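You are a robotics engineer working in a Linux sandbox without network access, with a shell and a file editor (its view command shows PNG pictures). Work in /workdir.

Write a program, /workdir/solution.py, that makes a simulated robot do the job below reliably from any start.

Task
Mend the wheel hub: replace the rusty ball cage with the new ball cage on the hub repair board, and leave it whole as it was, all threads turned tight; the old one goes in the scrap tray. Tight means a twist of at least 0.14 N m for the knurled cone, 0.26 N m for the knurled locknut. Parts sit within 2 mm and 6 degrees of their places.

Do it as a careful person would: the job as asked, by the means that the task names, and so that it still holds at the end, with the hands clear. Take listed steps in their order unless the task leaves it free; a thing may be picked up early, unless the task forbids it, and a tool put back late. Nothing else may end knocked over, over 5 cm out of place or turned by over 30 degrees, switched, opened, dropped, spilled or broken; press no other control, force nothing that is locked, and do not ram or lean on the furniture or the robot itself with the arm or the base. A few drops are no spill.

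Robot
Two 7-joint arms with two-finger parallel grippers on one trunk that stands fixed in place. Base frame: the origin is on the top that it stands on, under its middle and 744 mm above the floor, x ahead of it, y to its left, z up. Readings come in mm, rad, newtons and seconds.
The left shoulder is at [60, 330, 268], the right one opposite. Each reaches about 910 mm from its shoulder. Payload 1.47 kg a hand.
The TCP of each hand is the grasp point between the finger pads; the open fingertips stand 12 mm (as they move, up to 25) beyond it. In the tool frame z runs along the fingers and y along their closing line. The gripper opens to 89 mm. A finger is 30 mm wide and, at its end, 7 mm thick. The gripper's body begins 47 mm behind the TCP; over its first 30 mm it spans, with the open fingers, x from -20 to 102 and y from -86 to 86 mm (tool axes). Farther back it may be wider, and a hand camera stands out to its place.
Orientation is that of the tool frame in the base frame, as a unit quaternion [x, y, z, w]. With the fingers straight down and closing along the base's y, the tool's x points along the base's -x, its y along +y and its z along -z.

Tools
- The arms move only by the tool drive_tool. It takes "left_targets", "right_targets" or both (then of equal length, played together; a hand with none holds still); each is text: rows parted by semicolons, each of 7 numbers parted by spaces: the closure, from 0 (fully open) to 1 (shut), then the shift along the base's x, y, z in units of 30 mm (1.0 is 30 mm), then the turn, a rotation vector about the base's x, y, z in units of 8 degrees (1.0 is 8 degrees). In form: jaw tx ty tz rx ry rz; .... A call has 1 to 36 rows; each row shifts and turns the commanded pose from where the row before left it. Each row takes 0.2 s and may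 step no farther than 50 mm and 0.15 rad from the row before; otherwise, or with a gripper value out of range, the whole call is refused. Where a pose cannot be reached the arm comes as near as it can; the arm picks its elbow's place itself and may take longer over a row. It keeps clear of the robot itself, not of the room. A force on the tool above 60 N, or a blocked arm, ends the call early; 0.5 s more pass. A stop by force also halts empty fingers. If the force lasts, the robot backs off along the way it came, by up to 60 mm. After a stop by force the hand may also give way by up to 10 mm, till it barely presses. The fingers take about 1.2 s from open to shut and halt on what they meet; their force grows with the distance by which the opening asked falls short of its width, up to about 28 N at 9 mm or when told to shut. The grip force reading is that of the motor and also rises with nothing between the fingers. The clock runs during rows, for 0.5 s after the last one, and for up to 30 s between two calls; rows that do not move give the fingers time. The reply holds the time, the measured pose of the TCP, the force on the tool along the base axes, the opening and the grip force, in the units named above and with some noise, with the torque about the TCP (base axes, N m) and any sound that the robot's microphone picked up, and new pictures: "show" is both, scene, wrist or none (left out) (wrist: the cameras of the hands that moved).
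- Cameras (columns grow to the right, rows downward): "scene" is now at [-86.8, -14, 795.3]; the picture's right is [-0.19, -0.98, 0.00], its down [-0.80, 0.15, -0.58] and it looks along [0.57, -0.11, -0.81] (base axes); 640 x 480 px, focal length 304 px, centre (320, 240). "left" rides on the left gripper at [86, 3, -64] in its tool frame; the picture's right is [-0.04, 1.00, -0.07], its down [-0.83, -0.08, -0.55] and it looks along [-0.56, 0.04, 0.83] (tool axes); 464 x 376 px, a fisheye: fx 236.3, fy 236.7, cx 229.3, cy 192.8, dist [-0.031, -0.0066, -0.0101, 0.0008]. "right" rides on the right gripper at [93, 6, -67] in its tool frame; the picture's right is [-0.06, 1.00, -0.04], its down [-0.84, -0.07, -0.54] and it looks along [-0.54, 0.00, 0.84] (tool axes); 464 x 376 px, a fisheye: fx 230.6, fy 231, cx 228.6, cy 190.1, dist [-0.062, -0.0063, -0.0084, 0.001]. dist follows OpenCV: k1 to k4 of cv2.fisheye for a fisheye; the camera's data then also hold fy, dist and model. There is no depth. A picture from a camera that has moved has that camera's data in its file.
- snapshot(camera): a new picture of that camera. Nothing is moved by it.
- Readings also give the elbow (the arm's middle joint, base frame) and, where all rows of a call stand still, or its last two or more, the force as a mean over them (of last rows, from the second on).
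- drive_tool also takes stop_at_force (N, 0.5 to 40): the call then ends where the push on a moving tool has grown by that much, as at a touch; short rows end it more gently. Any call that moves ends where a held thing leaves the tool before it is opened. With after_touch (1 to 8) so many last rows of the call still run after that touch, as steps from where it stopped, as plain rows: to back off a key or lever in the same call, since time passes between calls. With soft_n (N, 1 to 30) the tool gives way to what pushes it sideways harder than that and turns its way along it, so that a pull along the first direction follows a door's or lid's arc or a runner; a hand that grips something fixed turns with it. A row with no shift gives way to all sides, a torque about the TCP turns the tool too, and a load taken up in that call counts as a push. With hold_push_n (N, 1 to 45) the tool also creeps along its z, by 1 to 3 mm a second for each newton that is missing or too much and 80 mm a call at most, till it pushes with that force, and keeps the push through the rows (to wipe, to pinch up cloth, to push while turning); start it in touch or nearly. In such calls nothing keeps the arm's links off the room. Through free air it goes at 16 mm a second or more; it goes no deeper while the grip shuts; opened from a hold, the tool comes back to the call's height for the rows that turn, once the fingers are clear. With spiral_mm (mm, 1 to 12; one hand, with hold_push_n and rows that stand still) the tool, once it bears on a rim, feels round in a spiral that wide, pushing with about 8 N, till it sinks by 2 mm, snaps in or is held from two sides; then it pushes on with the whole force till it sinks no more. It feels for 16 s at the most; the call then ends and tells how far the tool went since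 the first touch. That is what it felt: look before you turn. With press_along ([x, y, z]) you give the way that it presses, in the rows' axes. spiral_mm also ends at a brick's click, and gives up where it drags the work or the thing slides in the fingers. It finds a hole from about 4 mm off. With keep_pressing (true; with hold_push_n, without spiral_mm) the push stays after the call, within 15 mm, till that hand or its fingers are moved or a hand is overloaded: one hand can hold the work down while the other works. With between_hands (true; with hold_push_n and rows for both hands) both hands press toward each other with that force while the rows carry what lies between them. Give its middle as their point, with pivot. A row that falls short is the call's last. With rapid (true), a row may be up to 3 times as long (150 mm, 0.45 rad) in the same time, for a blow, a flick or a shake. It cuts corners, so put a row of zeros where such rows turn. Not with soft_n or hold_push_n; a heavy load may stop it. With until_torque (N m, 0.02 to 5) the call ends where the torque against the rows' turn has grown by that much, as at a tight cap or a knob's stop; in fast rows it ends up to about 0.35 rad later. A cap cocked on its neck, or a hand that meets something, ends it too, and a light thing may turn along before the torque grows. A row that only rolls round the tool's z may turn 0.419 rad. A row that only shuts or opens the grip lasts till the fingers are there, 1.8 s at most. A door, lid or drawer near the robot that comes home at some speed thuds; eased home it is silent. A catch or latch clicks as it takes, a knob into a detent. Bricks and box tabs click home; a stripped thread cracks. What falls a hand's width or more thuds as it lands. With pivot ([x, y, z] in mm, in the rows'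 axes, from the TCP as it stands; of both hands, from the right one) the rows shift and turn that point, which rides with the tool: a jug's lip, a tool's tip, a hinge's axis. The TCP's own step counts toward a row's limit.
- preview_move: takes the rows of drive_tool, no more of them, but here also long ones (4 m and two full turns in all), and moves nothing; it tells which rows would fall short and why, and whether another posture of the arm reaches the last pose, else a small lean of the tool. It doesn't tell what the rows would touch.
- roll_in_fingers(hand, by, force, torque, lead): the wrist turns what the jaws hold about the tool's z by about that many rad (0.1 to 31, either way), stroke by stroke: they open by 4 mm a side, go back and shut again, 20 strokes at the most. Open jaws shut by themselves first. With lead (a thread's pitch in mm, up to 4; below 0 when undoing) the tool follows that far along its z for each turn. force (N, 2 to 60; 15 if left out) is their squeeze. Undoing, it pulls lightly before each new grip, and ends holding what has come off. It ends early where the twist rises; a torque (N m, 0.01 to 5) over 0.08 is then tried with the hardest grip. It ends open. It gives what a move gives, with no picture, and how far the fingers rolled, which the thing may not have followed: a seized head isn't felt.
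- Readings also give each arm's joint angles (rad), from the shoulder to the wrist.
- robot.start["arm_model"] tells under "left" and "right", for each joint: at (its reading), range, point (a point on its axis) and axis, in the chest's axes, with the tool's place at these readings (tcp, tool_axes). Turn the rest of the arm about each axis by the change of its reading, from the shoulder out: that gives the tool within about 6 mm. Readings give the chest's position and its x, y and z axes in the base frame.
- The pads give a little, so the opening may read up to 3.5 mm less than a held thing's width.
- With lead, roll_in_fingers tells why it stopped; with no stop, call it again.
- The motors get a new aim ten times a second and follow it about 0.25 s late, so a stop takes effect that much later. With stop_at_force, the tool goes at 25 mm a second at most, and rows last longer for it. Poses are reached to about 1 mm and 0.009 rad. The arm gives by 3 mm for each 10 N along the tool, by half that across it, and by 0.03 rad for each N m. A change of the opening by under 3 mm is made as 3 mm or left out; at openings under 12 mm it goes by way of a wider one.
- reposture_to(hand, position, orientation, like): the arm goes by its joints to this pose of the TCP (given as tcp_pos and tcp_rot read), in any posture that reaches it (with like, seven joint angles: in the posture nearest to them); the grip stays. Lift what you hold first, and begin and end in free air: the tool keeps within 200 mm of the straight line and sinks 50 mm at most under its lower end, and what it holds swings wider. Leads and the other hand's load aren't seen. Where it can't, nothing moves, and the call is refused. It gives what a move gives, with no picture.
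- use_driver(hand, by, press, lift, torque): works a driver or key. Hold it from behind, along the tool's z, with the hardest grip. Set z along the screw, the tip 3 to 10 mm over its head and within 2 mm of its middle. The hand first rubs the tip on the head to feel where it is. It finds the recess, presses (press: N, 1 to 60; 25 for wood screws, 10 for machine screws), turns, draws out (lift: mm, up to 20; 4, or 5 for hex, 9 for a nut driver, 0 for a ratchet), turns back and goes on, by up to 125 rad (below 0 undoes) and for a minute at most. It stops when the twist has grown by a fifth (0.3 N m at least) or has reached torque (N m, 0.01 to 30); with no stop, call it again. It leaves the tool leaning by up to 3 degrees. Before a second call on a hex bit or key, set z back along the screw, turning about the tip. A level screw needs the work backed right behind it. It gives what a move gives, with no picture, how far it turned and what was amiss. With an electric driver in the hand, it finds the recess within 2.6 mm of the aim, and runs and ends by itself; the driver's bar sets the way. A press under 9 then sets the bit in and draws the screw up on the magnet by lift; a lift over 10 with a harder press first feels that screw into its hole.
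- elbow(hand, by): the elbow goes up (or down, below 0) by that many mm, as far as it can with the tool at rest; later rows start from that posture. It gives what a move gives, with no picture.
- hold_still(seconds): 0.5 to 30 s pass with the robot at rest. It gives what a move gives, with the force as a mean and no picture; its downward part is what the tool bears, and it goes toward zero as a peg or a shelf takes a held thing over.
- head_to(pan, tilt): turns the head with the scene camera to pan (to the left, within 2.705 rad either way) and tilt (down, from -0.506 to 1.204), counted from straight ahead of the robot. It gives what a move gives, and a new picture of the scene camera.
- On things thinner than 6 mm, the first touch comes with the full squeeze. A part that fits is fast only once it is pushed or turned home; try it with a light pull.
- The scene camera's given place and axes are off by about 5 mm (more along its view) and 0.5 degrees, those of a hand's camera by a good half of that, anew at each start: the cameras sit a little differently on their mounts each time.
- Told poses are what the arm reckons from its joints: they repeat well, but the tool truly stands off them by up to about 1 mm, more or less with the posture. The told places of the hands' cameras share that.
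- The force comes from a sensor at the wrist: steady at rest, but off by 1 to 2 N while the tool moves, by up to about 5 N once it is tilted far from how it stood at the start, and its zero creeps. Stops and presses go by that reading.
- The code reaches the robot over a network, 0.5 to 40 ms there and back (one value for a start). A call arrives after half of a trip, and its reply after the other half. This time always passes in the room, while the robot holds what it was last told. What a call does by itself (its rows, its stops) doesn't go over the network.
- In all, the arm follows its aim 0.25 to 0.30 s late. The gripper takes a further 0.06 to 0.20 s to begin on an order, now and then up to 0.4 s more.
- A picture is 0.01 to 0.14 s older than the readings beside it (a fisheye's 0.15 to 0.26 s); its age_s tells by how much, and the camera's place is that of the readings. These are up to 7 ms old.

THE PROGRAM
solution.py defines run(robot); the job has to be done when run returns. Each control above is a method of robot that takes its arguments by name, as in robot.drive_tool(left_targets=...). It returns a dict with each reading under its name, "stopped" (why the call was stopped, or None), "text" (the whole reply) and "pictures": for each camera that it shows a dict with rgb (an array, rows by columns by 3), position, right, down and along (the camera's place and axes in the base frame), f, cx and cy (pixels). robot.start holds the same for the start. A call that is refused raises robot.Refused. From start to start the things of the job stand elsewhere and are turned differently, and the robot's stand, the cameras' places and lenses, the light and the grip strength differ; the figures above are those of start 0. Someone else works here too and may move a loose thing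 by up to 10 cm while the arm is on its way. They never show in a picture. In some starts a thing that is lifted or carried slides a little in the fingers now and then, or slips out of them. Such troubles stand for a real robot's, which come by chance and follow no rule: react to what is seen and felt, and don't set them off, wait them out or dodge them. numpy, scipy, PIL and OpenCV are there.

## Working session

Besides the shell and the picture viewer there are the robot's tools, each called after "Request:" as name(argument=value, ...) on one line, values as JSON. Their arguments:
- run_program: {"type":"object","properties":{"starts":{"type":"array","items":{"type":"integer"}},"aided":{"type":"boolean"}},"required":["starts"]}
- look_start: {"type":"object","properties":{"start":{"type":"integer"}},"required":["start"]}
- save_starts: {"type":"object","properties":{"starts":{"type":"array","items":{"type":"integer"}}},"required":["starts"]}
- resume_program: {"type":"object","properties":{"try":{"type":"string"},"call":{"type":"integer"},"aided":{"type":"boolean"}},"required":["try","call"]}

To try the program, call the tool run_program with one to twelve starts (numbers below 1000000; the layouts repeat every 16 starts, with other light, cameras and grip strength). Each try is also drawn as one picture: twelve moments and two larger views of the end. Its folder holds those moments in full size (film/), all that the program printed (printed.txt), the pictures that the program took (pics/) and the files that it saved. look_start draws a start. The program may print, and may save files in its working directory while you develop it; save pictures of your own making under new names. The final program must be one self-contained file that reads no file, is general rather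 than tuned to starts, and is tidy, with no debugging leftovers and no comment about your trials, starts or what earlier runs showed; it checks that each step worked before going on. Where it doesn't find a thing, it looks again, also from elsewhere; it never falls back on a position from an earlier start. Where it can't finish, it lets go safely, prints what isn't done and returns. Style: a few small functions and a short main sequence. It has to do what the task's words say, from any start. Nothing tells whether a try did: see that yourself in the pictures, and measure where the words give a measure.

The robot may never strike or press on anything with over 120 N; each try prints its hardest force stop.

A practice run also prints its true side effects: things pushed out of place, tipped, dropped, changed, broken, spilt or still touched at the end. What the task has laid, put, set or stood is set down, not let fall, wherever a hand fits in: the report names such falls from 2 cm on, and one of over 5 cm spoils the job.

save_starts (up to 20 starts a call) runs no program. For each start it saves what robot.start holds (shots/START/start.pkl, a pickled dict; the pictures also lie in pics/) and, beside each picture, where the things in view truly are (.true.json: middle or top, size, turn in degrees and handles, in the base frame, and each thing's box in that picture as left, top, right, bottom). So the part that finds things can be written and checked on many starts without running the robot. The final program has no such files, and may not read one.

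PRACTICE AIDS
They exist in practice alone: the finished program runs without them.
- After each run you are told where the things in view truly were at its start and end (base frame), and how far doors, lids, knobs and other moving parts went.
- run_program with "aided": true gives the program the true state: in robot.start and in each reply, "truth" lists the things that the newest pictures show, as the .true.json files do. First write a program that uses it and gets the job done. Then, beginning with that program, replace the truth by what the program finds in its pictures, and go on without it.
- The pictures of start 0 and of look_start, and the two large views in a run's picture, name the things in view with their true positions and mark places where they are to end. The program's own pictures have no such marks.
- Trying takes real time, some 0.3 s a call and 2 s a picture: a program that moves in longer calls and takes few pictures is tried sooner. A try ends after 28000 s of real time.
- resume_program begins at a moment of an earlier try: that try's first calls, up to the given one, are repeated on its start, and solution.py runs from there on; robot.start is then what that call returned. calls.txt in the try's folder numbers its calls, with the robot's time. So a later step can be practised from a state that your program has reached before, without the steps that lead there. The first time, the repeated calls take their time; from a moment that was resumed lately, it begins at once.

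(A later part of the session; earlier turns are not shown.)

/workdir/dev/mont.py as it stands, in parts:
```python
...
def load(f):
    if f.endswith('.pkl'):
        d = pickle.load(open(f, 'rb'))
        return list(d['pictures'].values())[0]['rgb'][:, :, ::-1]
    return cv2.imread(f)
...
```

View /tmp/a.png

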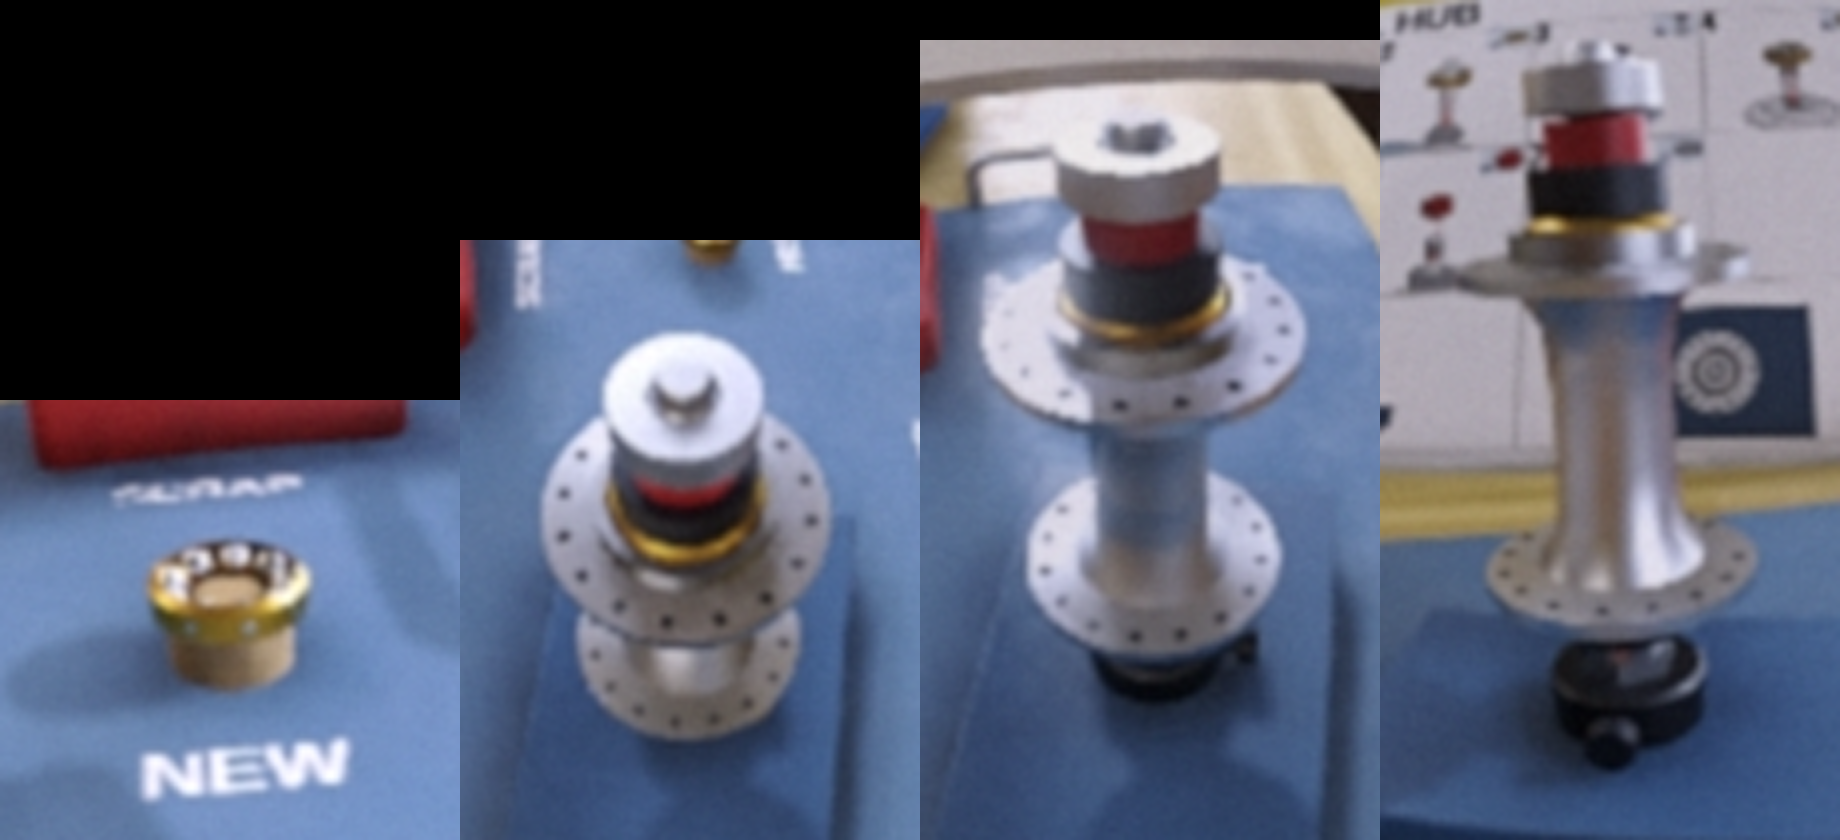

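```bash
cd /workdir; cat > dev/base.py <<'EOF'
import pickle
import numpy as np
import cv2
from scipy.spatial.transform import Rotation as Rot
np.set_printoptions(suppress=True, precision=2, linewidth=200)
DOWN = Rot.from_quat([0, 1, 0, 0])
Z = np.array([0, 0, 1.0])
def pose(yaw=0.0, pitch=0.0):
    return Rot.from_euler('z', yaw, degrees=True) * Rot.from_euler('y', -pitch, degrees=True) * DOWN

class Hand:
    def __init__(s, robot, side):
        s.robot, s.side = robot, side
        s.r = robot.start
        s.jaw = 1 - s.gap / 89 if s.get('grip_force') < 5 else 1.0
        s.jaw = min(1, max(0, s.jaw))
        s.Rc = s.R
    def get(s, k): return np.array(s.r[s.side + '_' + k], float)
    @property
    def p(s): return s.get('tcp_pos')
    @property
    def R(s): return Rot.from_quat(s.get('tcp_rot'))
    @property
    def gap(s): return float(s.get('finger_gap'))
    def rows(s, d, w=np.zeros(3), step=45, turn=0.14):
        d = np.array(d, float); w = np.array(w, float)
        n = max(1, int(np.ceil(max(np.linalg.norm(d) / step, np.linalg.norm(w) / turn))))
        return [[s.jaw, *(d / n / 30), *(np.degrees(w) / n / 8)]] * n
    def drive(s, rows, **kw):
        for i in range(0, len(rows), 36):
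            t = '; '.join(' '.join('%.5f' % v for v in r) for r in rows[i:i + 36])
            s.r = s.robot.drive_tool(**{s.side + '_targets': t}, **kw)
            if s.r['stopped']: break
        return s.r
    def go(s, p=None, R=None, gap=None, step=45, fine=0, quiet=False, **kw):
        p = s.p if p is None else np.array(p, float)
        R = s.Rc if R is None else R
        s.Rc = R
        if gap is not None: s.jaw = 1 - gap / 89
        for k in range(1 + fine):
            s.drive(s.rows(p - s.p, (R * s.R.inv()).as_rotvec(), step), **kw)
            if not quiet: s.log('go %s' % np.round(p, 1))
            if s.r['stopped'] or np.abs(p - s.p).max() < 0.16: break
        return s.r
    def grip(s, gap=0):
        s.jaw = 1 - gap / 89
        s.drive([[s.jaw, 0, 0, 0, 0, 0, 0]] * 3)
        s.log('grip %.1f' % gap)
    def still(s, t=0.6):
        s.r = s.robot.hold_still(seconds=t)
        s.log('still %s' % s.get('mean force'))
        return s.get('mean force')
    def touch(s, d, f=3, step=1.5):
        s.drive(s.rows(d, step=step), stop_at_force=f)
        s.log('touch')
    def roll(s, **kw):
        s.r = s.robot.roll_in_fingers(hand=s.side, **kw)
        s.log('roll %s' % kw); s.extra()
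        s.jaw = 1 - s.gap / 89 if s.get('grip_force') < 5 else 1.0
    def extra(s):
        for l in s.r['text'].split('\n'):
            if not l.startswith(('left_', 'right_', 'chest', 'head', 'time')): print('      |', l)
    def log(s, m):
        e = (s.R * DOWN.inv()).as_euler('ZYX', degrees=True)
        print('%6.1f' % s.r['time'], s.side[0], m, 'at', s.p, np.round(e, 1), 'F', s.get('contact_force'), 'T', s.get('torque'), 'gap', s.gap, s.get('grip_force'), s.r['stopped'] or '')
    def snap(s, name, cam=None, show=()):
        cam = cam or s.side
        r = s.robot.snapshot(camera=cam)
        r['state'] = {k: v for k, v in s.r.items() if k not in ('pictures', 'truth')}
        pickle.dump(r, open(name + '.pkl', 'wb'))
        for t in r.get('truth', []):
            if any(n in t['name'] for n in show): print('      truth', name, t['name'], t.get('centre'), t.get('yaw'), t.get('tilt'), t.get('foot_top_z'))
        return r
EOF
cat dev/base.py > solution.py; cat >> solution.py <<'EOF'

def run(robot):
    hub = np.array([346., -234, 0])
    H = Hand(robot, 'right')
    H.go([460, -230, 260], pose(90))
    H.go([460, -230, 45], pose(90), fine=3)
    for g in (89, 60, 45, 35, 28, 20, 12, 0):
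        H.grip(g)
        H.touch(-30 * Z, 3, 1.0); H.still()
        H.go([460, -230, 38], quiet=True)
    H.go([460, -230, 230])
    H.go(hub + 205 * Z, fine=3)
    H.touch(-20 * Z, 3, 1.0); H.still()
    H.go(hub + 205 * Z)
    H.grip(36)
    H.go(hub + 183 * Z, fine=3)
    for yaw in (90, 0):
        for off in (0, 1, -1):
            H.go(hub + 183 * Z + pose(yaw).apply([0, off, 0]), pose(yaw), fine=3)
            H.still(); H.grip(0); H.still(); H.grip(36)
    H.go(hub + 183 * Z, pose(0), fine=3)
    H.snap('a0', show=['locknut'])
    for k in range(8):
        H.roll(by=-6.28, lead=-1.5)
        H.snap('r%d' % k, show=['locknut', 'stand'])
        if H.jaw == 1: break
EOF
```

```text
(no output)
```

Request:
run_program(starts=[0], aided=true)

```text
start 0: the program ran to its end; ended at 258 s after 113 calls; force stops 0; side effects: overhaul locknut is still touched; picture: runs/003_start0/film.png
truly, at the start (base frame, mm): ball cage middle [547.0, -259.0, 23.0], turned 1.0 degrees; hub shell middle [346.0, -234.0, 98.0], turned -12.0 degrees; ball cage middle [346.0, -234.0, 136.0], turned -12.0 degrees; axle spacer middle [346.0, -234.0, 153.0], turned -12.0 degrees; knurled cone middle [346.0, -234.0, 141.0], turned -12.0 degrees; knurled locknut middle [346.0, -234.0, 163.0], turned 59.0 degrees; overhaul scrap top [547.0, -112.0, 13.0], turned -173.0 degrees; wheel hub leaflet middle [321.0, 121.0, 129.0], turned -10.0 degrees; axle stand middle [346.0, -234.0, 90.0], turned -12.0 degrees; hub repair board middle [401.0, -216.0, 21.0], turned 1.0 degrees; scrap tray middle [547.0, -112.0, 22.0], turned -173.0 degrees
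truly, at the end (base frame, mm): ball cage middle [550.0, -258.0, 23.0], turned 1.0 degrees; hub shell middle [349.0, -233.0, 98.0], turned -12.0 degrees; ball cage middle [349.0, -233.0, 136.0], turned -12.0 degrees; axle spacer middle [349.0, -234.0, 153.0], turned -12.0 degrees; knurled cone middle [349.0, -233.0, 141.0], turned -12.0 degrees; knurled locknut middle [349.0, -233.0, 173.0], turned -71.0 degrees; overhaul scrap top [550.0, -112.0, 13.0], turned -173.0 degrees; axle stand middle [349.0, -233.0, 90.0], turned -12.0 degrees; hub repair board middle [404.0, -216.0, 21.0], turned 1.0 degrees; scrap tray middle [550.0, -112.0, 22.0], turned -173.0 degrees; wheel hub leaflet middle [321.0, 121.0, 129.0], turned -10.0 degrees
 27.7 
 121.9 r grip 36.0 at [ 345.6 -233.4  182.7] [ 0.3 -0.2 -0. ] F [ 0.   0.1 -0.2] T [-0.01 -0.02  0.01] gap 35.7 0.1 
 122.7 r go [ 346. -234.  183.] at [ 345.9 -235.8  182.5] [-0.1  0.2  0.1] F [0.  0.2 0.2] T [-0.03  0.    0.01] gap 35.7 0.1 
 123.4 r go [ 346. -234.  183.] at [ 346.1 -234.3  183.7] [-0.1 -0.1 -0.5] F [-0.1  0.   0.1] T [ 0.   -0.03  0.  ] gap 35.7 0.1 
 124.2 r go [ 346. -234.  183.] at [ 346.2 -233.9  182.3] [-0.1 -0.2  0. ] F [-0.2 -0.1  0.3] T [ 0.02 -0.05  0.  ] gap 35.7 0.1 
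 124.9 r go [ 346. -234.  183.] at [ 345.4 -233.7  183.6] [0.3 0.3 0.1] F [ 0.  -0.1  0.1] T [ 0.01 -0.02  0.  ] gap 35.7 0.0 
      truth a0 knurled locknut [349.0, -233.0, 163.0] 58.0 0 [159.0, 168.0]
 149.3 r roll {'by': -6.28, 'lead': -1.5} at [ 348.8 -233.3  184.4] [-179.8   -0.3   -0.1] F [0.2 0.2 0.1] T [-0.03  0.02  0.  ] gap 38.5 0.1 
      | fingers rolled: -6.283
      | strokes: 3
      truth r0 knurled locknut [349.0, -233.0, 164.0] 58.0 0 [160.0, 169.0]
      truth r0 axle stand [349.0, -233.0, 90.0] -12.0 0 [9.0, 172.0]
 174.4 r roll {'by': -6.28, 'lead': -1.5} at [ 348.8 -233.   185.7] [-0.1  0.5 -0.3] F [-0.3 -0.1  0. ] T [ 0.   -0.06  0.  ] gap 38.5 0.0 
      | fingers rolled: -6.283
      | strokes: 3
      truth r1 knurled locknut [349.0, -233.0, 165.0] 57.0 0 [161.0, 170.0]
      truth r1 axle stand [349.0, -233.0, 90.0] -12.0 0 [9.0, 172.0]
 207.3 r roll {'by': -6.28, 'lead': -1.5} at [ 349.1 -232.7  187.2] [ 0.3  0.8 -0.8] F [ 0.  -0.2  0.3] T [ 0.02 -0.02  0.  ] gap 38.5 0.1 
      | fingers rolled: -6.283
      | strokes: 3
      truth r2 knurled locknut [349.0, -233.0, 166.0] 58.0 0 [162.0, 171.0]
      truth r2 axle stand [349.0, -233.0, 90.0] -12.0 0 [9.0, 172.0]
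 240.2 r roll {'by': -6.28, 'lead': -1.5} at [ 349.8 -232.6  188.2] [ 0.2  0.8 -1.1] F [-0.3 -0.5  0.4] T [ 0.08 -0.05  0.  ] gap 38.5 0.0 
      | fingers rolled: -6.283
      | strokes: 3
      truth r3 knurled locknut [349.0, -233.0, 168.0] 58.0 0 [163.0, 172.0]
      truth r3 axle stand [349.0, -233.0, 90.0] -12.0 0 [9.0, 172.0]
 257.8 r roll {'by': -6.28, 'lead': -1.5} at [ 348.8 -232.7  194. ] [50.5  1.4 -0.2] F [ 0.  -0.1 -0.2] T [ 0.01 -0.01 -0.01] gap 25.5 28.0 it has come off its thread and is still held
      | fingers rolled: -4.014
      | strokes: 2
      | stopped: it has come off its thread and is still held
      truth r4 knurled locknut [349.0, -233.0, 173.0] -71.0 1 [168.0, 178.0]
      truth r4 axle stand [349.0, -233.0, 90.0] -12.0 0 [9.0, 172.0]
```

```bash
cd /workdir; cat runs/003_start0/printed.txt | sed 's/  */ /g' | cut -c1-250
```

```text
 3.1 r go [ 460. -230. 260.] at [ 460.1 -229.3 260.4] [89.8 0.2 -0. ] F [ 0.1 -0.3 0.3] T [0.05 0.01 0. ] gap 88.9 0.0 
 4.7 r go [ 460. -230. 45.] at [ 460.8 -229.7 45.4] [90.3 -0.2 0.2] F [ 0.2 -0.3 0.6] T [ 0.05 0.03 -0.01] gap 88.9 0.1 
 5.5 r go [ 460. -230. 45.] at [ 459.8 -230.6 44.3] [89.8 -0.1 -0.2] F [-0.1 0. -0.3] T [ 0.02 0. -0.01] gap 88.9 0.0 
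 6.3 r go [ 460. -230. 45.] at [ 459.9 -230.6 44.4] [89.8 -0.2 -0.2] F [-0.4 -0.1 -0.2] T [ 0.02 -0.06 0. ] gap 88.9 0.1 
 7.0 r go [ 460. -230. 45.] at [ 459.8 -229.4 45.6] [90.3 0.2 0.4] F [ 0. -0.1 0.1] T [0.01 0. 0. ] gap 88.9 0.0 
 8.2 r grip 89.0 at [ 459.9 -229.4 45.6] [90.3 0.2 0.4] F [-0.1 -0.3 0.1] T [ 0.04 -0.01 0.01] gap 88.9 0.1 
 9.8 r touch at [ 459.8 -229. 42.3] [90.3 0.2 0.4] F [-0.1 0.1 0.4] T [0. 0. 0.01] gap 88.9 0.0 stopped in row 6 (right hand): the force on the tool changed by as much as was asked; the commanded pose now lies on the row's line, as far along as the t
 11.0 r still [-0.02 0.01 0.27] at [ 459.8 -229.2 42.3] [90.3 0.2 0.4] F [-0.1 0.1 0.4] T [0. 0. 0.] gap 88.9 0.1 
 17.7 r grip 60.0 at [ 457.3 -228.2 47.8] [90.5 -0.4 2.7] F [-16.3 -4.1 33.1] T [0.33 1.53 0.35] gap 66.1 17.0 
 18.7 r touch at [ 458. -228.6 47.8] [90.5 -0.4 2.7] F [ 0.7 -0.7 0.5] T [0.06 0.05 0.01] gap 59.8 0.1 stopped in row 2 (right hand): the force on the tool changed by as much as was asked; the commanded pose now lies on the row's line, as far along a
 19.8 r still [ 1.37 -0.99 -0.17] at [ 457.8 -228.5 48. ] [90.5 -0.4 2.5] F [ 1.6 -1.2 -0.3] T [0.03 0.01 0.01] gap 59.5 0.2 
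 23.0 r grip 45.0 at [ 459.9 -229.7 37.9] [90.2 -0.1 0.1] F [-0.2 -0.5 0.1] T [ 0.09 -0.03 0. ] gap 44.8 0.1 
 25.3 r touch at [ 460.3 -229.5 32.5] [90.2 -0.1 0.1] F [-0.6 -0.4 1.1] T [ 0.05 -0.06 0. ] gap 44.8 0.0 stopped in row 8 (right hand): the force on the tool changed by as much as was asked; the commanded pose now lies on the row's line, as far along
 26.4 r still [-0.41 -0.33 0.86] at [ 460.3 -229.5 32.5] [90.2 -0.1 0.1] F [-0.5 -0.2 0.8] T [ 0.06 -0.03 -0.01] gap 44.8 0.1 
 28.5 r grip 35.0 at [ 459.4 -230.6 37.5] [89.7 -0.1 0.1] F [ 0.1 -0.1 0. ] T [0.02 0.02 0. ] gap 34.6 0.0 
 30.5 r touch at [ 459.9 -230. 33.3] [89.7 -0.1 0.1] F [-0.5 0. 0.6] T [-0.02 -0.03 -0.01] gap 34.6 0.0 stopped in row 7 (right hand): the force on the tool changed by as much as was asked; the commanded pose now lies on the row's line, as far along 
 31.6 r still [-0.3 0.19 0.39] at [ 459.9 -230. 33.3] [89.7 -0.1 0.1] F [-0.2 0.1 0.3] T [-0.03 -0.01 -0.01] gap 34.6 0.1 
 33.7 r grip 28.0 at [ 459.6 -230.3 37.6] [90.2 -0.1 0.1] F [ 0.2 -0.1 0.2] T [ 0.01 0.02 -0.01] gap 28.0 0.1 
 35.6 r touch at [ 460.1 -230. 33.8] [90.2 -0.1 0.1] F [-0.2 -0.2 0.4] T [0.01 0.02 0. ] gap 28.0 0.1 stopped in row 7 (right hand): the force on the tool changed by as much as was asked; the commanded pose now lies on the row's line, as far along as
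 36.7 r still [-0.21 -0.1 0.27] at [ 460.2 -230. 33.8] [90.2 -0.1 0.1] F [-0.2 0.1 0.2] T [-0.01 0. -0.02] gap 28.0 0.0 
 38.8 r grip 20.0 at [ 459.3 -230.2 37.7] [90.2 0.2 -0.1] F [ 0.2 -0.2 0.3] T [ 0.03 0.02 -0.01] gap 19.9 0.1 
 40.7 r touch at [ 459.4 -230.1 33.9] [90.2 0.2 -0.1] F [ 0.2 -0.1 0.3] T [ 0.03 0. -0.01] gap 19.9 0.1 stopped in row 7 (right hand): the force on the tool changed by as much as was asked; the commanded pose now lies on the row's line, as far along 
 41.8 r still [ 0.26 -0.01 0.12] at [ 459.3 -230.1 33.9] [90.2 0.2 -0.1] F [0.2 0. 0. ] T [ 0.01 0.01 -0.01] gap 19.9 0.0 
 43.9 r grip 12.0 at [ 460.2 -230.5 37.9] [89.7 0.2 -0.1] F [ 0. -0.6 0.3] T [0.1 0. 0. ] gap 11.9 0.0 
 45.7 r touch at [ 460.4 -230.2 33.9] [89.7 0.2 -0.1] F [-0.1 -0.2 0.6] T [0.05 0.02 0. ] gap 11.9 0.1 stopped in row 6 (right hand): the force on the tool changed by as much as was asked; the commanded pose now lies on the row's line, as far along a
 46.9 r still [-0.08 -0.12 0.37] at [ 460.4 -230.1 33.9] [89.7 0.2 -0.1] F [-0.1 -0.2 0.4] T [0.03 0.01 0. ] gap 11.9 0.3 
 49.1 r grip 0.0 at [ 459.8 -230.4 38. ] [90.2 -0.3 -0.2] F [-0.1 -0.1 0.2] T [ 0.01 -0.02 -0.01] gap 0.0 22.9 
 51.0 r touch at [ 459.6 -230.3 33.4] [90.2 -0.3 -0.2] F [ 0. -0.1 -0.2] T [ 0.02 -0.01 0.01] gap 0.0 22.4 stopped in row 6 (right hand): the force on the tool changed by as much as was asked; the commanded pose now lies on the row's line, as far alo
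 52.1 r still [-0.03 -0.06 -0.14] at [ 459.6 -230.3 33.4] [90.2 -0.3 -0.2] F [ 0. -0.1 -0.2] T [0.02 0. 0. ] gap 0.0 23.1 
 54.4 r go [ 460. -230. 230.] at [ 460.2 -230.3 230. ] [89.8 0.1 -0.2] F [ 0.3 0. -0.5] T [0.01 0.05 0.01] gap 0.0 23.0 
 55.5 r go [ 346. -234. 205.] at [ 345.8 -234.5 204.7] [90.1 0.1 0.1] F [ 0. 0.1 -0.4] T [-0.01 0. 0. ] gap 0.0 22.5 
 56.3 r go [ 346. -234. 205.] at [ 346.2 -233.7 205.8] [90.2 -0.4 -0.1] F [-0.1 -0.3 -0.2] T [ 0.05 -0.02 0. ] gap 0.0 23.3 
 57.0 r go [ 346. -234. 205.] at [ 346. -233.7 204.6] [90.2 0.1 0.2] F [-0.3 -0.1 0.2] T [ 0.02 -0.05 0. ] gap 0.0 22.9 
 57.8 r go [ 346. -234. 205.] at [ 346.1 -234.3 204.7] [89.6 0.2 -0.4] F [-0.4 -0.3 0. ] T [ 0.05 -0.06 0.01] gap 0.0 22.8 
 60.5 r touch at [ 346. -234.8 196.2] [89.6 0.2 -0.3] F [-0.1 -0.1 0.4] T [ 0.02 -0.01 0. ] gap 0.0 22.7 stopped in row 11 (right hand): the force on the tool changed by as much as was asked; the commanded pose now lies on the row's line, as far alon
 61.7 r still [-0.19 -0.16 0.15] at [ 346.1 -234.8 196.2] [89.6 0.2 -0.3] F [ 0. -0.1 0.1] T [0.03 0.01 0.01] gap 0.0 22.7 
 62.4 r go [ 346. -234. 205.] at [ 346.1 -233.2 205.2] [90.2 0.1 0.1] F [-0.2 -0.1 0.2] T [ 0.02 -0.05 0. ] gap 0.0 22.3 
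 64.2 r grip 36.0 at [ 346.1 -233.2 205.1] [90.2 0.1 0.1] F [-0.2 -0.2 -0.1] T [ 0.04 -0.03 -0.01] gap 36.0 0.1 
 64.9 r go [ 346. -234. 183.] at [ 345.4 -234.3 183.6] [90.2 0.1 0.2] F [-0.4 0. 0.1] T [ 0.01 -0.06 0.01] gap 36.0 0.1 
 65.7 r go [ 346. -234. 183.] at [ 346.9 -234.2 182.5] [89.7 -0.2 -0.3] F [ 0.1 -0.3 0.4] T [0.04 0.01 0. ] gap 36.0 0.1 
 66.4 r go [ 346. -234. 183.] at [ 345.9 -233.8 182.1] [89.7 -0.2 -0.2] F [-0.1 -0.3 -0.2] T [ 0.04 -0.01 0. ] gap 36.0 0.1 
 67.2 r go [ 346. -234. 183.] at [ 346.3 -233.8 183.8] [90.3 0.2 0.3] F [ 0. -0.2 0. ] T [ 0.03 0. -0.01] gap 36.0 0.1 
 67.9 r go [ 346. -234. 183.] at [ 345.8 -234.1 182.1] [90.3 -0.2 -0.3] F [-0.2 -0.2 0.2] T [ 0.04 -0.03 0.01] gap 36.0 0.1 
 68.7 r go [ 346. -234. 183.] at [ 345.6 -234.3 184.1] [89.8 0.2 0.3] F [-0.2 0. -0.1] T [-0.01 -0.03 0. ] gap 36.0 0.1 
 69.4 r go [ 346. -234. 183.] at [ 345.6 -234.4 182.5] [89.7 -0.2 -0.2] F [ 0. -0.1 0.1] T [0.03 0. 0. ] gap 36.0 0.0 
 70.2 r go [ 346. -234. 183.] at [ 346.8 -233.5 183.9] [90.3 0.2 0.3] F [-0.1 -0.2 -0.1] T [ 0.02 -0.02 0. ] gap 36.0 0.1 
 71.3 r still [ 0. -0.16 -0.07] at [ 346.7 -233.5 183.6] [90.2 0.2 0.3] F [ 0. -0.2 -0.2] T [0.03 0.01 0. ] gap 36.0 0.0 
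 73.1 r grip 0.0 at [ 349.3 -233.2 184.1] [90.2 0.2 -0.4] F [7.7 0.4 0.2] T [ 0.07 -0.08 -0.01] gap 25.5 27.4 
 74.2 r still [7.63 0.43 0.23] at [ 349.3 -233.2 184.1] [90.2 0.2 -0.4] F [7.5 0.5 0.3] T [ 0.04 -0.09 -0.01] gap 25.5 28.1 
 76.2 r grip 36.0 at [ 349.6 -233.3 183.9] [90.2 0.2 -0.4] F [ 0. -0.2 0. ] T [ 0.03 -0.01 0. ] gap 35.7 0.0 
 76.9 r go [ 345. -234. 183.] at [ 343.8 -234.2 183. ] [90.2 -0. 0.2] F [ 6.9 -0.1 -0.6] T [ 0.03 -0.13 0. ] gap 36.8 3.7 
 77.7 r go [ 345. -234. 183.] at [ 344. -234.1 183. ] [89.7 -0.1 -0.1] F [ 3.9 -1.3 1.1] T [ 0.07 -0.11 -0.01] gap 36.4 2.3 
 78.4 r go [ 345. -234. 183.] at [ 344.4 -234. 182.6] [90.2 -0.2 0.2] F [ 1.8 -0.1 1.1] T [ 0.04 -0.04 0. ] gap 36.0 0.9 
 79.2 r go [ 345. -234. 183.] at [ 344.5 -234. 182.6] [90.2 -0.2 0.3] F [ 1.3 -0.1 0.5] T [0.03 0. 0.01] gap 35.7 0.5 
 80.3 r still [ 1.02 -0.17 0.38] at [ 344.6 -234. 182.6] [90.2 -0.2 0.3] F [ 0.8 -0.2 0.3] T [ 0.03 -0.03 0.01] gap 35.7 0.0 
 81.8 r grip 0.0 at [ 347.6 -233.4 183.8] [90.2 0.3 -0.2] F [8.2 0.2 0.2] T [ 0.03 -0.08 -0.01] gap 25.5 28.0 
 83.0 r still [8.23 0.09 0.19] at [ 347.6 -233.4 183.7] [90.2 0.3 -0.2] F [8.1 0.2 0.3] T [ 0.02 -0.09 -0.01] gap 25.5 28.1 
 84.8 r grip 36.0 at [ 348.1 -233.5 184.2] [90.2 0.3 0. ] F [-0.1 -0.3 0. ] T [ 0.04 -0.01 -0.01] gap 35.7 0.1 
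 85.6 r go [ 347. -234. 183.] at [ 343.9 -234. 181.5] [90.1 -0.3 0.3] F [ 1.6 -0.6 -0.2] T [ 0.01 -0.08 -0.01] gap 36.0 0.5 
 86.3 r go [ 347. -234. 183.] at [ 347.3 -234.6 182.7] [89.5 0.3 -0.2] F [ 0.2 -0.3 0.4] T [0.04 0.03 0. ] gap 35.7 0.1 
 87.1 r go [ 347. -234. 183.] at [ 345.9 -234.3 182.4] [90.2 -0.2 -0.2] F [ 0. -0.1 -0.1] T [0.01 0.01 0. ] gap 35.7 0.0 
 87.8 r go [ 347. -234. 183.] at [ 347.4 -233.3 183.7] [90.2 -0.3 0.3] F [-0.2 -0.1 0.1] T [ 0.03 -0.04 0. ] gap 35.7 0.1 
 89.0 r still [-0.15 -0.19 0.09] at [ 347.3 -233.3 183.7] [90.2 -0.3 0.3] F [ 0. -0.2 0.1] T [ 0.03 -0.01 0. ] gap 35.7 0.0 
 90.5 r grip 0.0 at [ 349.1 -233.4 184.1] [90. -0.2 0. ] F [5. 0.1 0. ] T [ 0.04 -0.03 -0.02] gap 25.5 27.6 
 91.6 r still [5.03 0.1 0.14] at [ 349. -233.4 184.1] [90. -0.2 0. ] F [5.1 0.1 0.1] T [ 0.03 -0.02 -0.03] gap 25.5 28.0 
 93.4 r grip 36.0 at [ 349.1 -233.4 184. ] [90. -0.1 0.1] F [ 0.4 -0.6 0.3] T [0.08 0.05 0. ] gap 35.7 0.1 
 96.3 r go [ 346. -234. 183.] at [ 344.2 -234.5 182.4] [-0. -0.1 0.1] F [-0.1 -0.1 0.3] T [ 0.01 -0.01 0.01] gap 35.7 0.1 
 97.1 r go [ 346. -234. 183.] at [ 345.6 -233.8 182.8] [ 0.1 -0. 0.1] F [0.1 0. 0. ] T [ 0. 0. -0.01] gap 35.7 0.0 
 97.9 r go [ 346. -234. 183.] at [ 345.6 -233.8 182.9] [ 0.1 -0.1 0.1] F [ 0. -0.1 0.2] T [0.02 0. 0. ] gap 35.7 0.1 
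 98.6 r go [ 346. -234. 183.] at [ 346.4 -235.1 183.6] [ 0.1 -0.1 0.1] F [-0.3 0. -0.1] T [ 0.01 -0.04 0. ] gap 35.7 0.1 
 99.7 r still [-0.39 0.03 -0.06] at [ 346.3 -235.1 183.6] [ 0.1 -0.1 0.1] F [-0.6 0.1 -0.1] T [-0.01 -0.09 0. ] gap 35.7 0.2 
 101.5 r grip 0.0 at [ 346.4 -233. 183.7] [-0.1 0.3 -0. ] F [ 0.2 3.6 -0.2] T [ 0.03 0.05 -0.01] gap 25.5 28.0 
 102.6 r still [ 0.08 3.65 -0.26] at [ 346.4 -233.1 183.7] [-0.1 0.3 -0. ] F [ 0.1 3.7 -0.3] T [ 0.01 0.02 -0.01] gap 25.5 28.0 
 104.2 r grip 36.0 at [ 346.2 -234.4 183.8] [-0.1 0.3 -0. ] F [ 0.2 -0.1 -0.1] T [ 0.02 0.02 -0.01] gap 35.7 0.0 
 104.9 r go [ 346. -233. 183.] at [ 346.4 -233.6 182.5] [-0.1 -0.2 -0.1] F [-0.1 -0.1 0.2] T [ 0.01 -0.04 0. ] gap 35.7 0.1 
 105.7 r go [ 346. -233. 183.] at [ 345.6 -232.5 183.8] [-0.1 0.3 -0. ] F [ 0.1 -0.1 0. ] T [ 0.02 0.02 -0.01] gap 35.7 0.0 
 106.4 r go [ 346. -233. 183.] at [ 346.5 -232.5 182.7] [ 0.5 -0.2 -0.1] F [-0.1 0. -0.1] T [ 0.01 -0.03 0. ] gap 35.7 0.0 
 107.2 r go [ 346. -233. 183.] at [ 346.3 -233.9 182.5] [-0.2 -0.2 -0.1] F [ 0. -0.3 0.2] T [0.04 0. 0. ] gap 35.7 0.1 
 108.3 r still [ 0.05 -0.32 0.13] at [ 346.4 -233.8 182.5] [-0.1 -0.2 -0.1] F [ 0. -0.3 0.2] T [ 0.04 -0.01 0. ] gap 35.7 0.1 
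 110.3 r grip 0.0 at [ 345.3 -233.1 182.5] [-0.1 0.3 -0. ] F [-0.4 1.6 0.1] T [ 0.05 -0.06 -0.01] gap 25.5 28.0 
 111.4 r still [-0.15 1.8 0. ] at [ 345.3 -233.1 182.5] [-0.1 0.3 -0. ] F [-0.3 1.8 0. ] T [ 0.03 -0.07 0. ] gap 25.5 28.0 
 112.9 r grip 36.0 at [ 345.3 -233.1 182.5] [-0.1 0.3 -0. ] F [-0.2 -0.1 -0.1] T [ 0.01 -0.03 0.01] gap 35.7 0.1 
 113.7 r go [ 346. -235. 183.] at [ 345.9 -235.5 183.5] [-0.1 -0.2 -0.1] F [0.1 0. 0. ] T [ 0.01 0.01 -0.01] gap 35.7 0.0 
 114.4 r go [ 346. -235. 183.] at [ 346.8 -235.4 182.5] [-0.1 -0.2 -0.1] F [-0.1 -0.1 0.2] T [ 0.01 -0.03 0. ] gap 35.7 0.1 
 115.2 r go [ 346. -235. 183.] at [ 346.3 -234.3 183.5] [-0.1 0.2 0.5] F [ 0.1 -0.1 0.1] T [0.01 0.01 0. ] gap 35.7 0.0 
 115.9 r go [ 346. -235. 183.] at [ 346. -235.4 182.4] [ 0.3 -0.2 -0.1] F [0.3 0.5 0. ] T [-0.08 0.05 0. ] gap 35.7 0.0 
 117.1 r still [ 0.23 0.4 -0.05] at [ 346. -235.4 182.5] [ 0.3 -0.2 -0.1] F [ 0.2 0.5 -0.1] T [-0.07 0.02 0. ] gap 35.7 0.1 
 118.8 r grip 0.0 at [ 345.5 -233.5 182.8] [ 0.5 -0.2 -0. ] F [-0.9 5. 0. ] T [0.04 0. 0.01] gap 25.5 28.2 
 120.0 r still [-0.86 4.86 0. ] at [ 345.6 -233.5 182.7] [ 0.5 -0.2 -0. ] F [-0.8 4.9 -0.2] T [0.03 0.02 0.02] gap 25.5 27.7 
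 121.9 r grip 36.0 at [ 345.6 -233.4 182.7] [ 0.3 -0.2 -0. ] F [ 0. 0.1 -0.2] T [-0.01 -0.02 0.01] gap 35.7 0.1 
 122.7 r go [ 346. -234. 183.] at [ 345.9 -235.8 182.5] [-0.1 0.2 0.1] F [0. 0.2 0.2] T [-0.03 0. 0.01] gap 35.7 0.1 
 123.4 r go [ 346. -234. 183.] at [ 346.1 -234.3 183.7] [-0.1 -0.1 -0.5] F [-0.1 0. 0.1] T [ 0. -0.03 0. ] gap 35.7 0.1 
 124.2 r go [ 346. -234. 183.] at [ 346.2 -233.9 182.3] [-0.1 -0.2 0. ] F [-0.2 -0.1 0.3] T [ 0.02 -0.05 0. ] gap 35.7 0.1 
 124.9 r go [ 346. -234. 183.] at [ 345.4 -233.7 183.6] [0.3 0.3 0.1] F [ 0. -0.1 0.1] T [ 0.01 -0.02 0. ] gap 35.7 0.0 
 truth a0 knurled locknut [349.0, -233.0, 163.0] 58.0 0 [159.0, 168.0]
 149.3 r roll {'by': -6.28, 'lead': -1.5} at [ 348.8 -233.3 184.4] [-179.8 -0.3 -0.1] F [0.2 0.2 0.1] T [-0.03 0.02 0. ] gap 38.5 0.1 
 | fingers rolled: -6.283
 | strokes: 3
 truth r0 knurled locknut [349.0, -233.0, 164.0] 58.0 0 [160.0, 169.0]
 truth r0 axle stand [349.0, -233.0, 90.0] -12.0 0 [9.0, 172.0]
 174.4 r roll {'by': -6.28, 'lead': -1.5} at [ 348.8 -233. 185.7] [-0.1 0.5 -0.3] F [-0.3 -0.1 0. ] T [ 0. -0.06 0. ] gap 38.5 0.0 
 | fingers rolled: -6.283
 | strokes: 3
 truth r1 knurled locknut [349.0, -233.0, 165.0] 57.0 0 [161.0, 170.0]
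 truth r1 axle stand [349.0, -233.0, 90.0] -12.0 0 [9.0, 172.0]
 207.3 r roll {'by': -6.28, 'lead': -1.5} at [ 349.1 -232.7 187.2] [ 0.3 0.8 -0.8] F [ 0. -0.2 0.3] T [ 0.02 -0.02 0. ] gap 38.5 0.1 
 | fingers rolled: -6.283
 | strokes: 3
 truth r2 knurled locknut [349.0, -233.0, 166.0] 58.0 0 [162.0, 171.0]
 truth r2 axle stand [349.0, -233.0, 90.0] -12.0 0 [9.0, 172.0]
 240.2 r roll {'by': -6.28, 'lead': -1.5} at [ 349.8 -232.6 188.2] [ 0.2 0.8 -1.1] F [-0.3 -0.5 0.4] T [ 0.08 -0.05 0. ] gap 38.5 0.0 
 | fingers rolled: -6.283
 | strokes: 3
 truth r3 knurled locknut [349.0, -233.0, 168.0] 58.0 0 [163.0, 172.0]
 truth r3 axle stand [349.0, -233.0, 90.0] -12.0 0 [9.0, 172.0]
 257.8 r roll {'by': -6.28, 'lead': -1.5} at [ 348.8 -232.7 194. ] [50.5 1.4 -0.2] F [ 0. -0.1 -0.2] T [ 0.01 -0.01 -0.01] gap 25.5 28.0 it has come off its thread and is still held
 | fingers rolled: -4.014
 | strokes: 2
 | stopped: it has come off its thread and is still held
 truth r4 knurled locknut [349.0, -233.0, 173.0] -71.0 1 [168.0, 178.0]
 truth r4 axle stand [349.0, -233.0, 90.0] -12.0 0 [9.0, 172.0]
```

View /workdir/runs/003_start0/film.png

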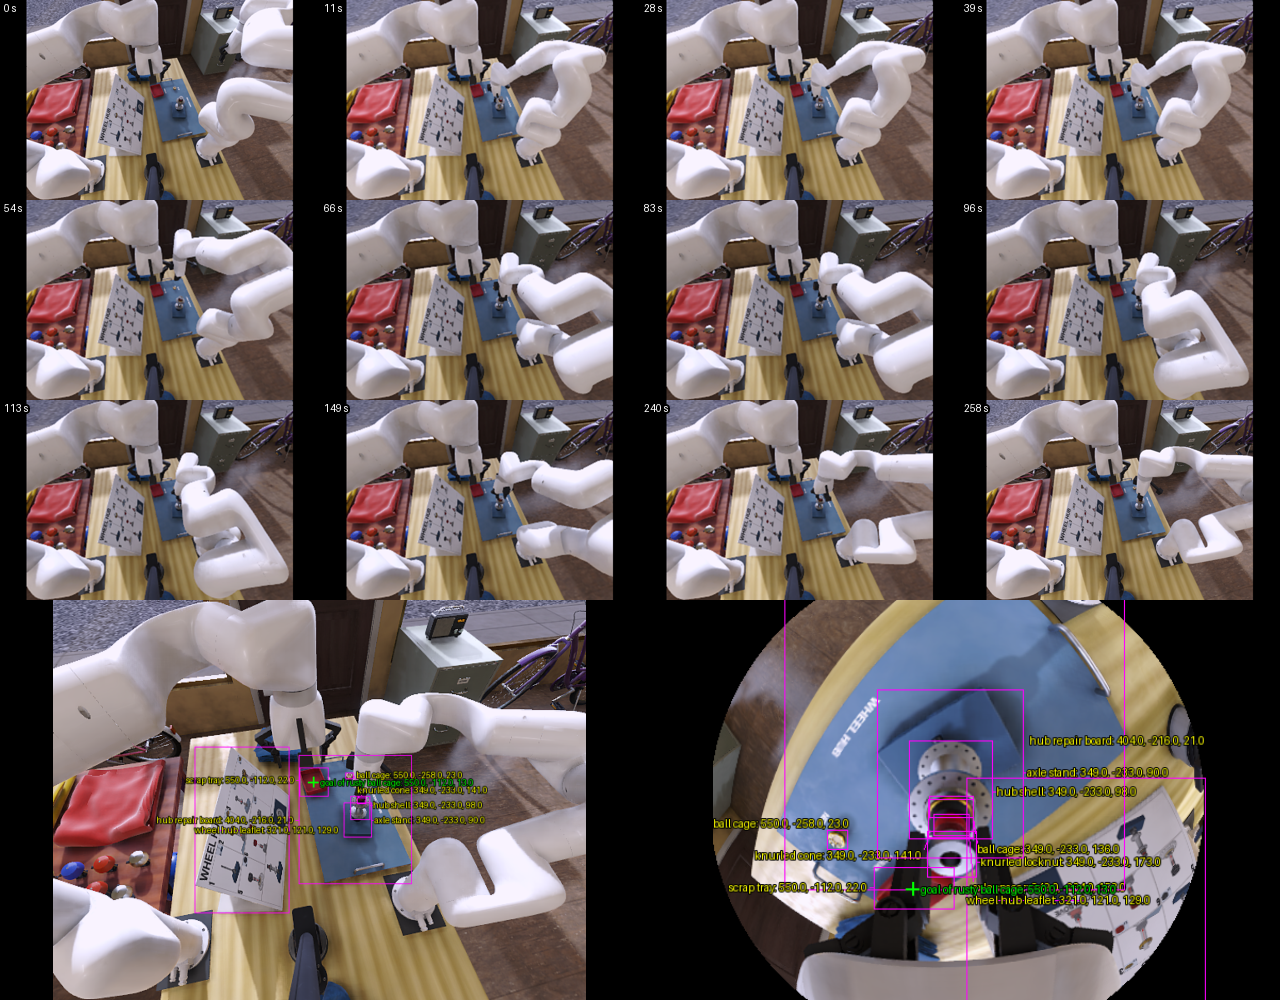

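```bash
cd /workdir; python3 -c "
import pickle,json,numpy as np
from scipy.spatial.transform import Rotation as Rot
np.set_printoptions(suppress=True,precision=2)
for s in range(16):
    d=pickle.load(open(f'shots/{s}/start.pkl','rb'))
    p=d['pictures']['right']; R=Rot.from_quat(d['right_tcp_rot'])
    print(s,d['right_joint angles'],R.inv().apply(p['position']-d['right_tcp_pos']),R.inv().apply(p['along']),p['f'])
"; grep -m1 "stopped in row" runs/003_start0/printed.txt
```

```text
0 [-1.08, -0.375, 0.508, 1.941, 0.18, 1.534, 2.531] [ 94.4   5.8 -68.4] [-0.54 -0.    0.84] 230.6
1 [-1.115, -0.291, 0.569, 1.888, 0.155, 1.501, 2.566] [ 83.8   -5.13 -64.69] [-0.54  0.05  0.84] 255.0
2 [-1.272, -0.4, 0.761, 2.105, 0.278, 1.342, 2.522] [ 85.88   4.44 -68.1 ] [-0.54 -0.03  0.84] 235.5
3 [-1.114, -0.377, 0.517, 2.046, 0.185, 1.429, 2.489] [ 94.8  -2.5 -67.7] [-0.55 -0.04  0.83] 234.9
4 [-0.995, -0.386, 0.316, 2.011, 0.119, 1.499, 2.431] [ 91.    0.7 -69. ] [-0.48  0.    0.88] 229.5
5 [-0.855, -0.77, 0.417, 2.211, 0.286, 1.651, 2.616] [ 91.8  -3.4 -67.4] [-0.46 -0.04  0.89] 242.4
6 [-1.014, -0.571, 0.461, 2.135, 0.243, 1.531, 2.515] [ 93.4   1.5 -71.1] [-0.55  0.06  0.83] 245.1
7 [-1.213, -0.297, 0.787, 1.936, 0.211, 1.422, 2.662] [ 90.5   -0.12 -70.4 ] [-0.45 -0.06  0.89] 223.5
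8 [-0.965, -0.272, 0.529, 1.805, 0.136, 1.573, 2.688] [ 94.81  -2.61 -68.2 ] [-0.46  0.06  0.89] 230.6
9 [-0.942, -0.689, 0.517, 2.142, 0.321, 1.62, 2.63] [ 89.81   2.82 -67.2 ] [-0.46  0.01  0.89] 226.9
10 [-0.908, -0.733, 0.356, 2.171, 0.237, 1.669, 2.527] [ 86.56   2.27 -65.97] [-0.44  0.06  0.89] 224.1
11 [-0.89, -0.698, 0.421, 2.112, 0.267, 1.679, 2.611] [ 92.3   1.  -70. ] [-0.5  -0.06  0.86] 225.8
12 [-0.881, -0.691, 0.468, 2.295, 0.291, 1.485, 2.604] [ 89.59   4.08 -65.1 ] [-0.51  0.01  0.86] 218.7
13 [1.785, -0.447, -1.518, 1.751, -0.45, 1.431, -2.801] [ 94.7   1.  -70.8] [-0.56  0.01  0.83] 227.2
14 [-0.997, -0.37, 0.517, 1.892, 0.18, 1.573, 2.634] [ 85.47  -0.6  -64.77] [-0.53  0.03  0.85] 230.2
15 [-1.023, -0.415, 0.393, 2.161, 0.157, 1.368, 2.45] [ 84.8   5.1 -65. ] [-0.54 -0.07  0.84] 226.6
   9.8 r touch at [ 459.8 -229.    42.3] [90.3  0.2  0.4] F [-0.1  0.1  0.4] T [0.   0.   0.01] gap 88.9 0.0 stopped in row 6 (right hand): the force on the tool changed by as much as was asked; the commanded pose now lies on the row's line, as far along as the tool got
```

```bash
cd /workdir; sed -i "s/s.r\['stopped'\] or '')/(s.r['stopped'] or '')[:70])/" dev/base.py; cat dev/base.py > solution.py; cat >> solution.py <<'EOF'

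def run(robot):
    T = {}
    for t in robot.start['truth']:
        T.setdefault(t['name'], []).append(t)
    st = T['axle stand'][0]
    hub = np.array([*st['centre'][:2], st['foot_top_z'][1]])
    new = np.array([t for t in T['ball cage'] if t['centre'][2] < 40][0]['centre'])
    b = np.array(T['hub repair board'][0]['centre'])
    L, H = Hand(robot, 'left'), Hand(robot, 'right')
    L.go([L.p[0], L.p[1], 430]); L.go([380, 200, 450])
    H.r = L.r
    H.go([b[0] - 50, b[1] + 70, 280], pose(90, -15)); H.snap('ov0')
    H.go([b[0] + 50, b[1] + 70, 280], pose(90, -15)); H.snap('ov1')
    for yaw in (90, 180, 270):
        H.go(hub + 45 * Z, pose(yaw)); H.snap('h%d' % yaw)
        print(H.get('joint angles'))
    H.go(hub + 90 * Z, pose(180)); H.snap('hh')
    H.go(new + 200 * Z, pose(180))
    H.go(new + 60 * Z, pose(180)); H.snap('new')
    if hub[0] == 320:
        H.go([450, -200, 260])
        c = H.p; w = np.zeros(3)
        def step(d, r=(0, 0, 0), n=1):
            nonlocal c, w
            c = c + np.array(d); w = w + np.array(r)
            H.drive([[0, *(np.array(d) / 30 / n), *(np.array(r) / 8 / n)]] * n)
            a = H.p - c; e = np.degrees((H.R * pose(180).inv()).as_rotvec()) - w
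            print('step', d, r, n, 'err', a, e)
        step([0, 0, 0]); step([0, 0, 0])
        for k in range(8): step([0.25, 0, 0])
        for k in range(8): step([-0.25, 0, 0])
        for k in range(6): step([0, 0, 0], [0.15, 0, 0])
        step([0, 0, 0], [-0.9, 0, 0])
        for k in range(6): step([0.25, 0, 6 * (-1) ** k])
        for k in range(6): step([0, 0.25, -6], n=3)
        for k in range(6): step([0, 0, -0.3])
        for k in range(4): step([5, 5, 5], [2, 2, 2]); step([-5.2, -5.2, -5.2], [-2, -2, -2])
        step([0, 0, 0], n=5)
        H.go([420, -230, 300], pose(180))
        L.go([420, -60, 420], pose(-90, 50)); L.snap('gripper')
EOF
```

```text
(no output)
```

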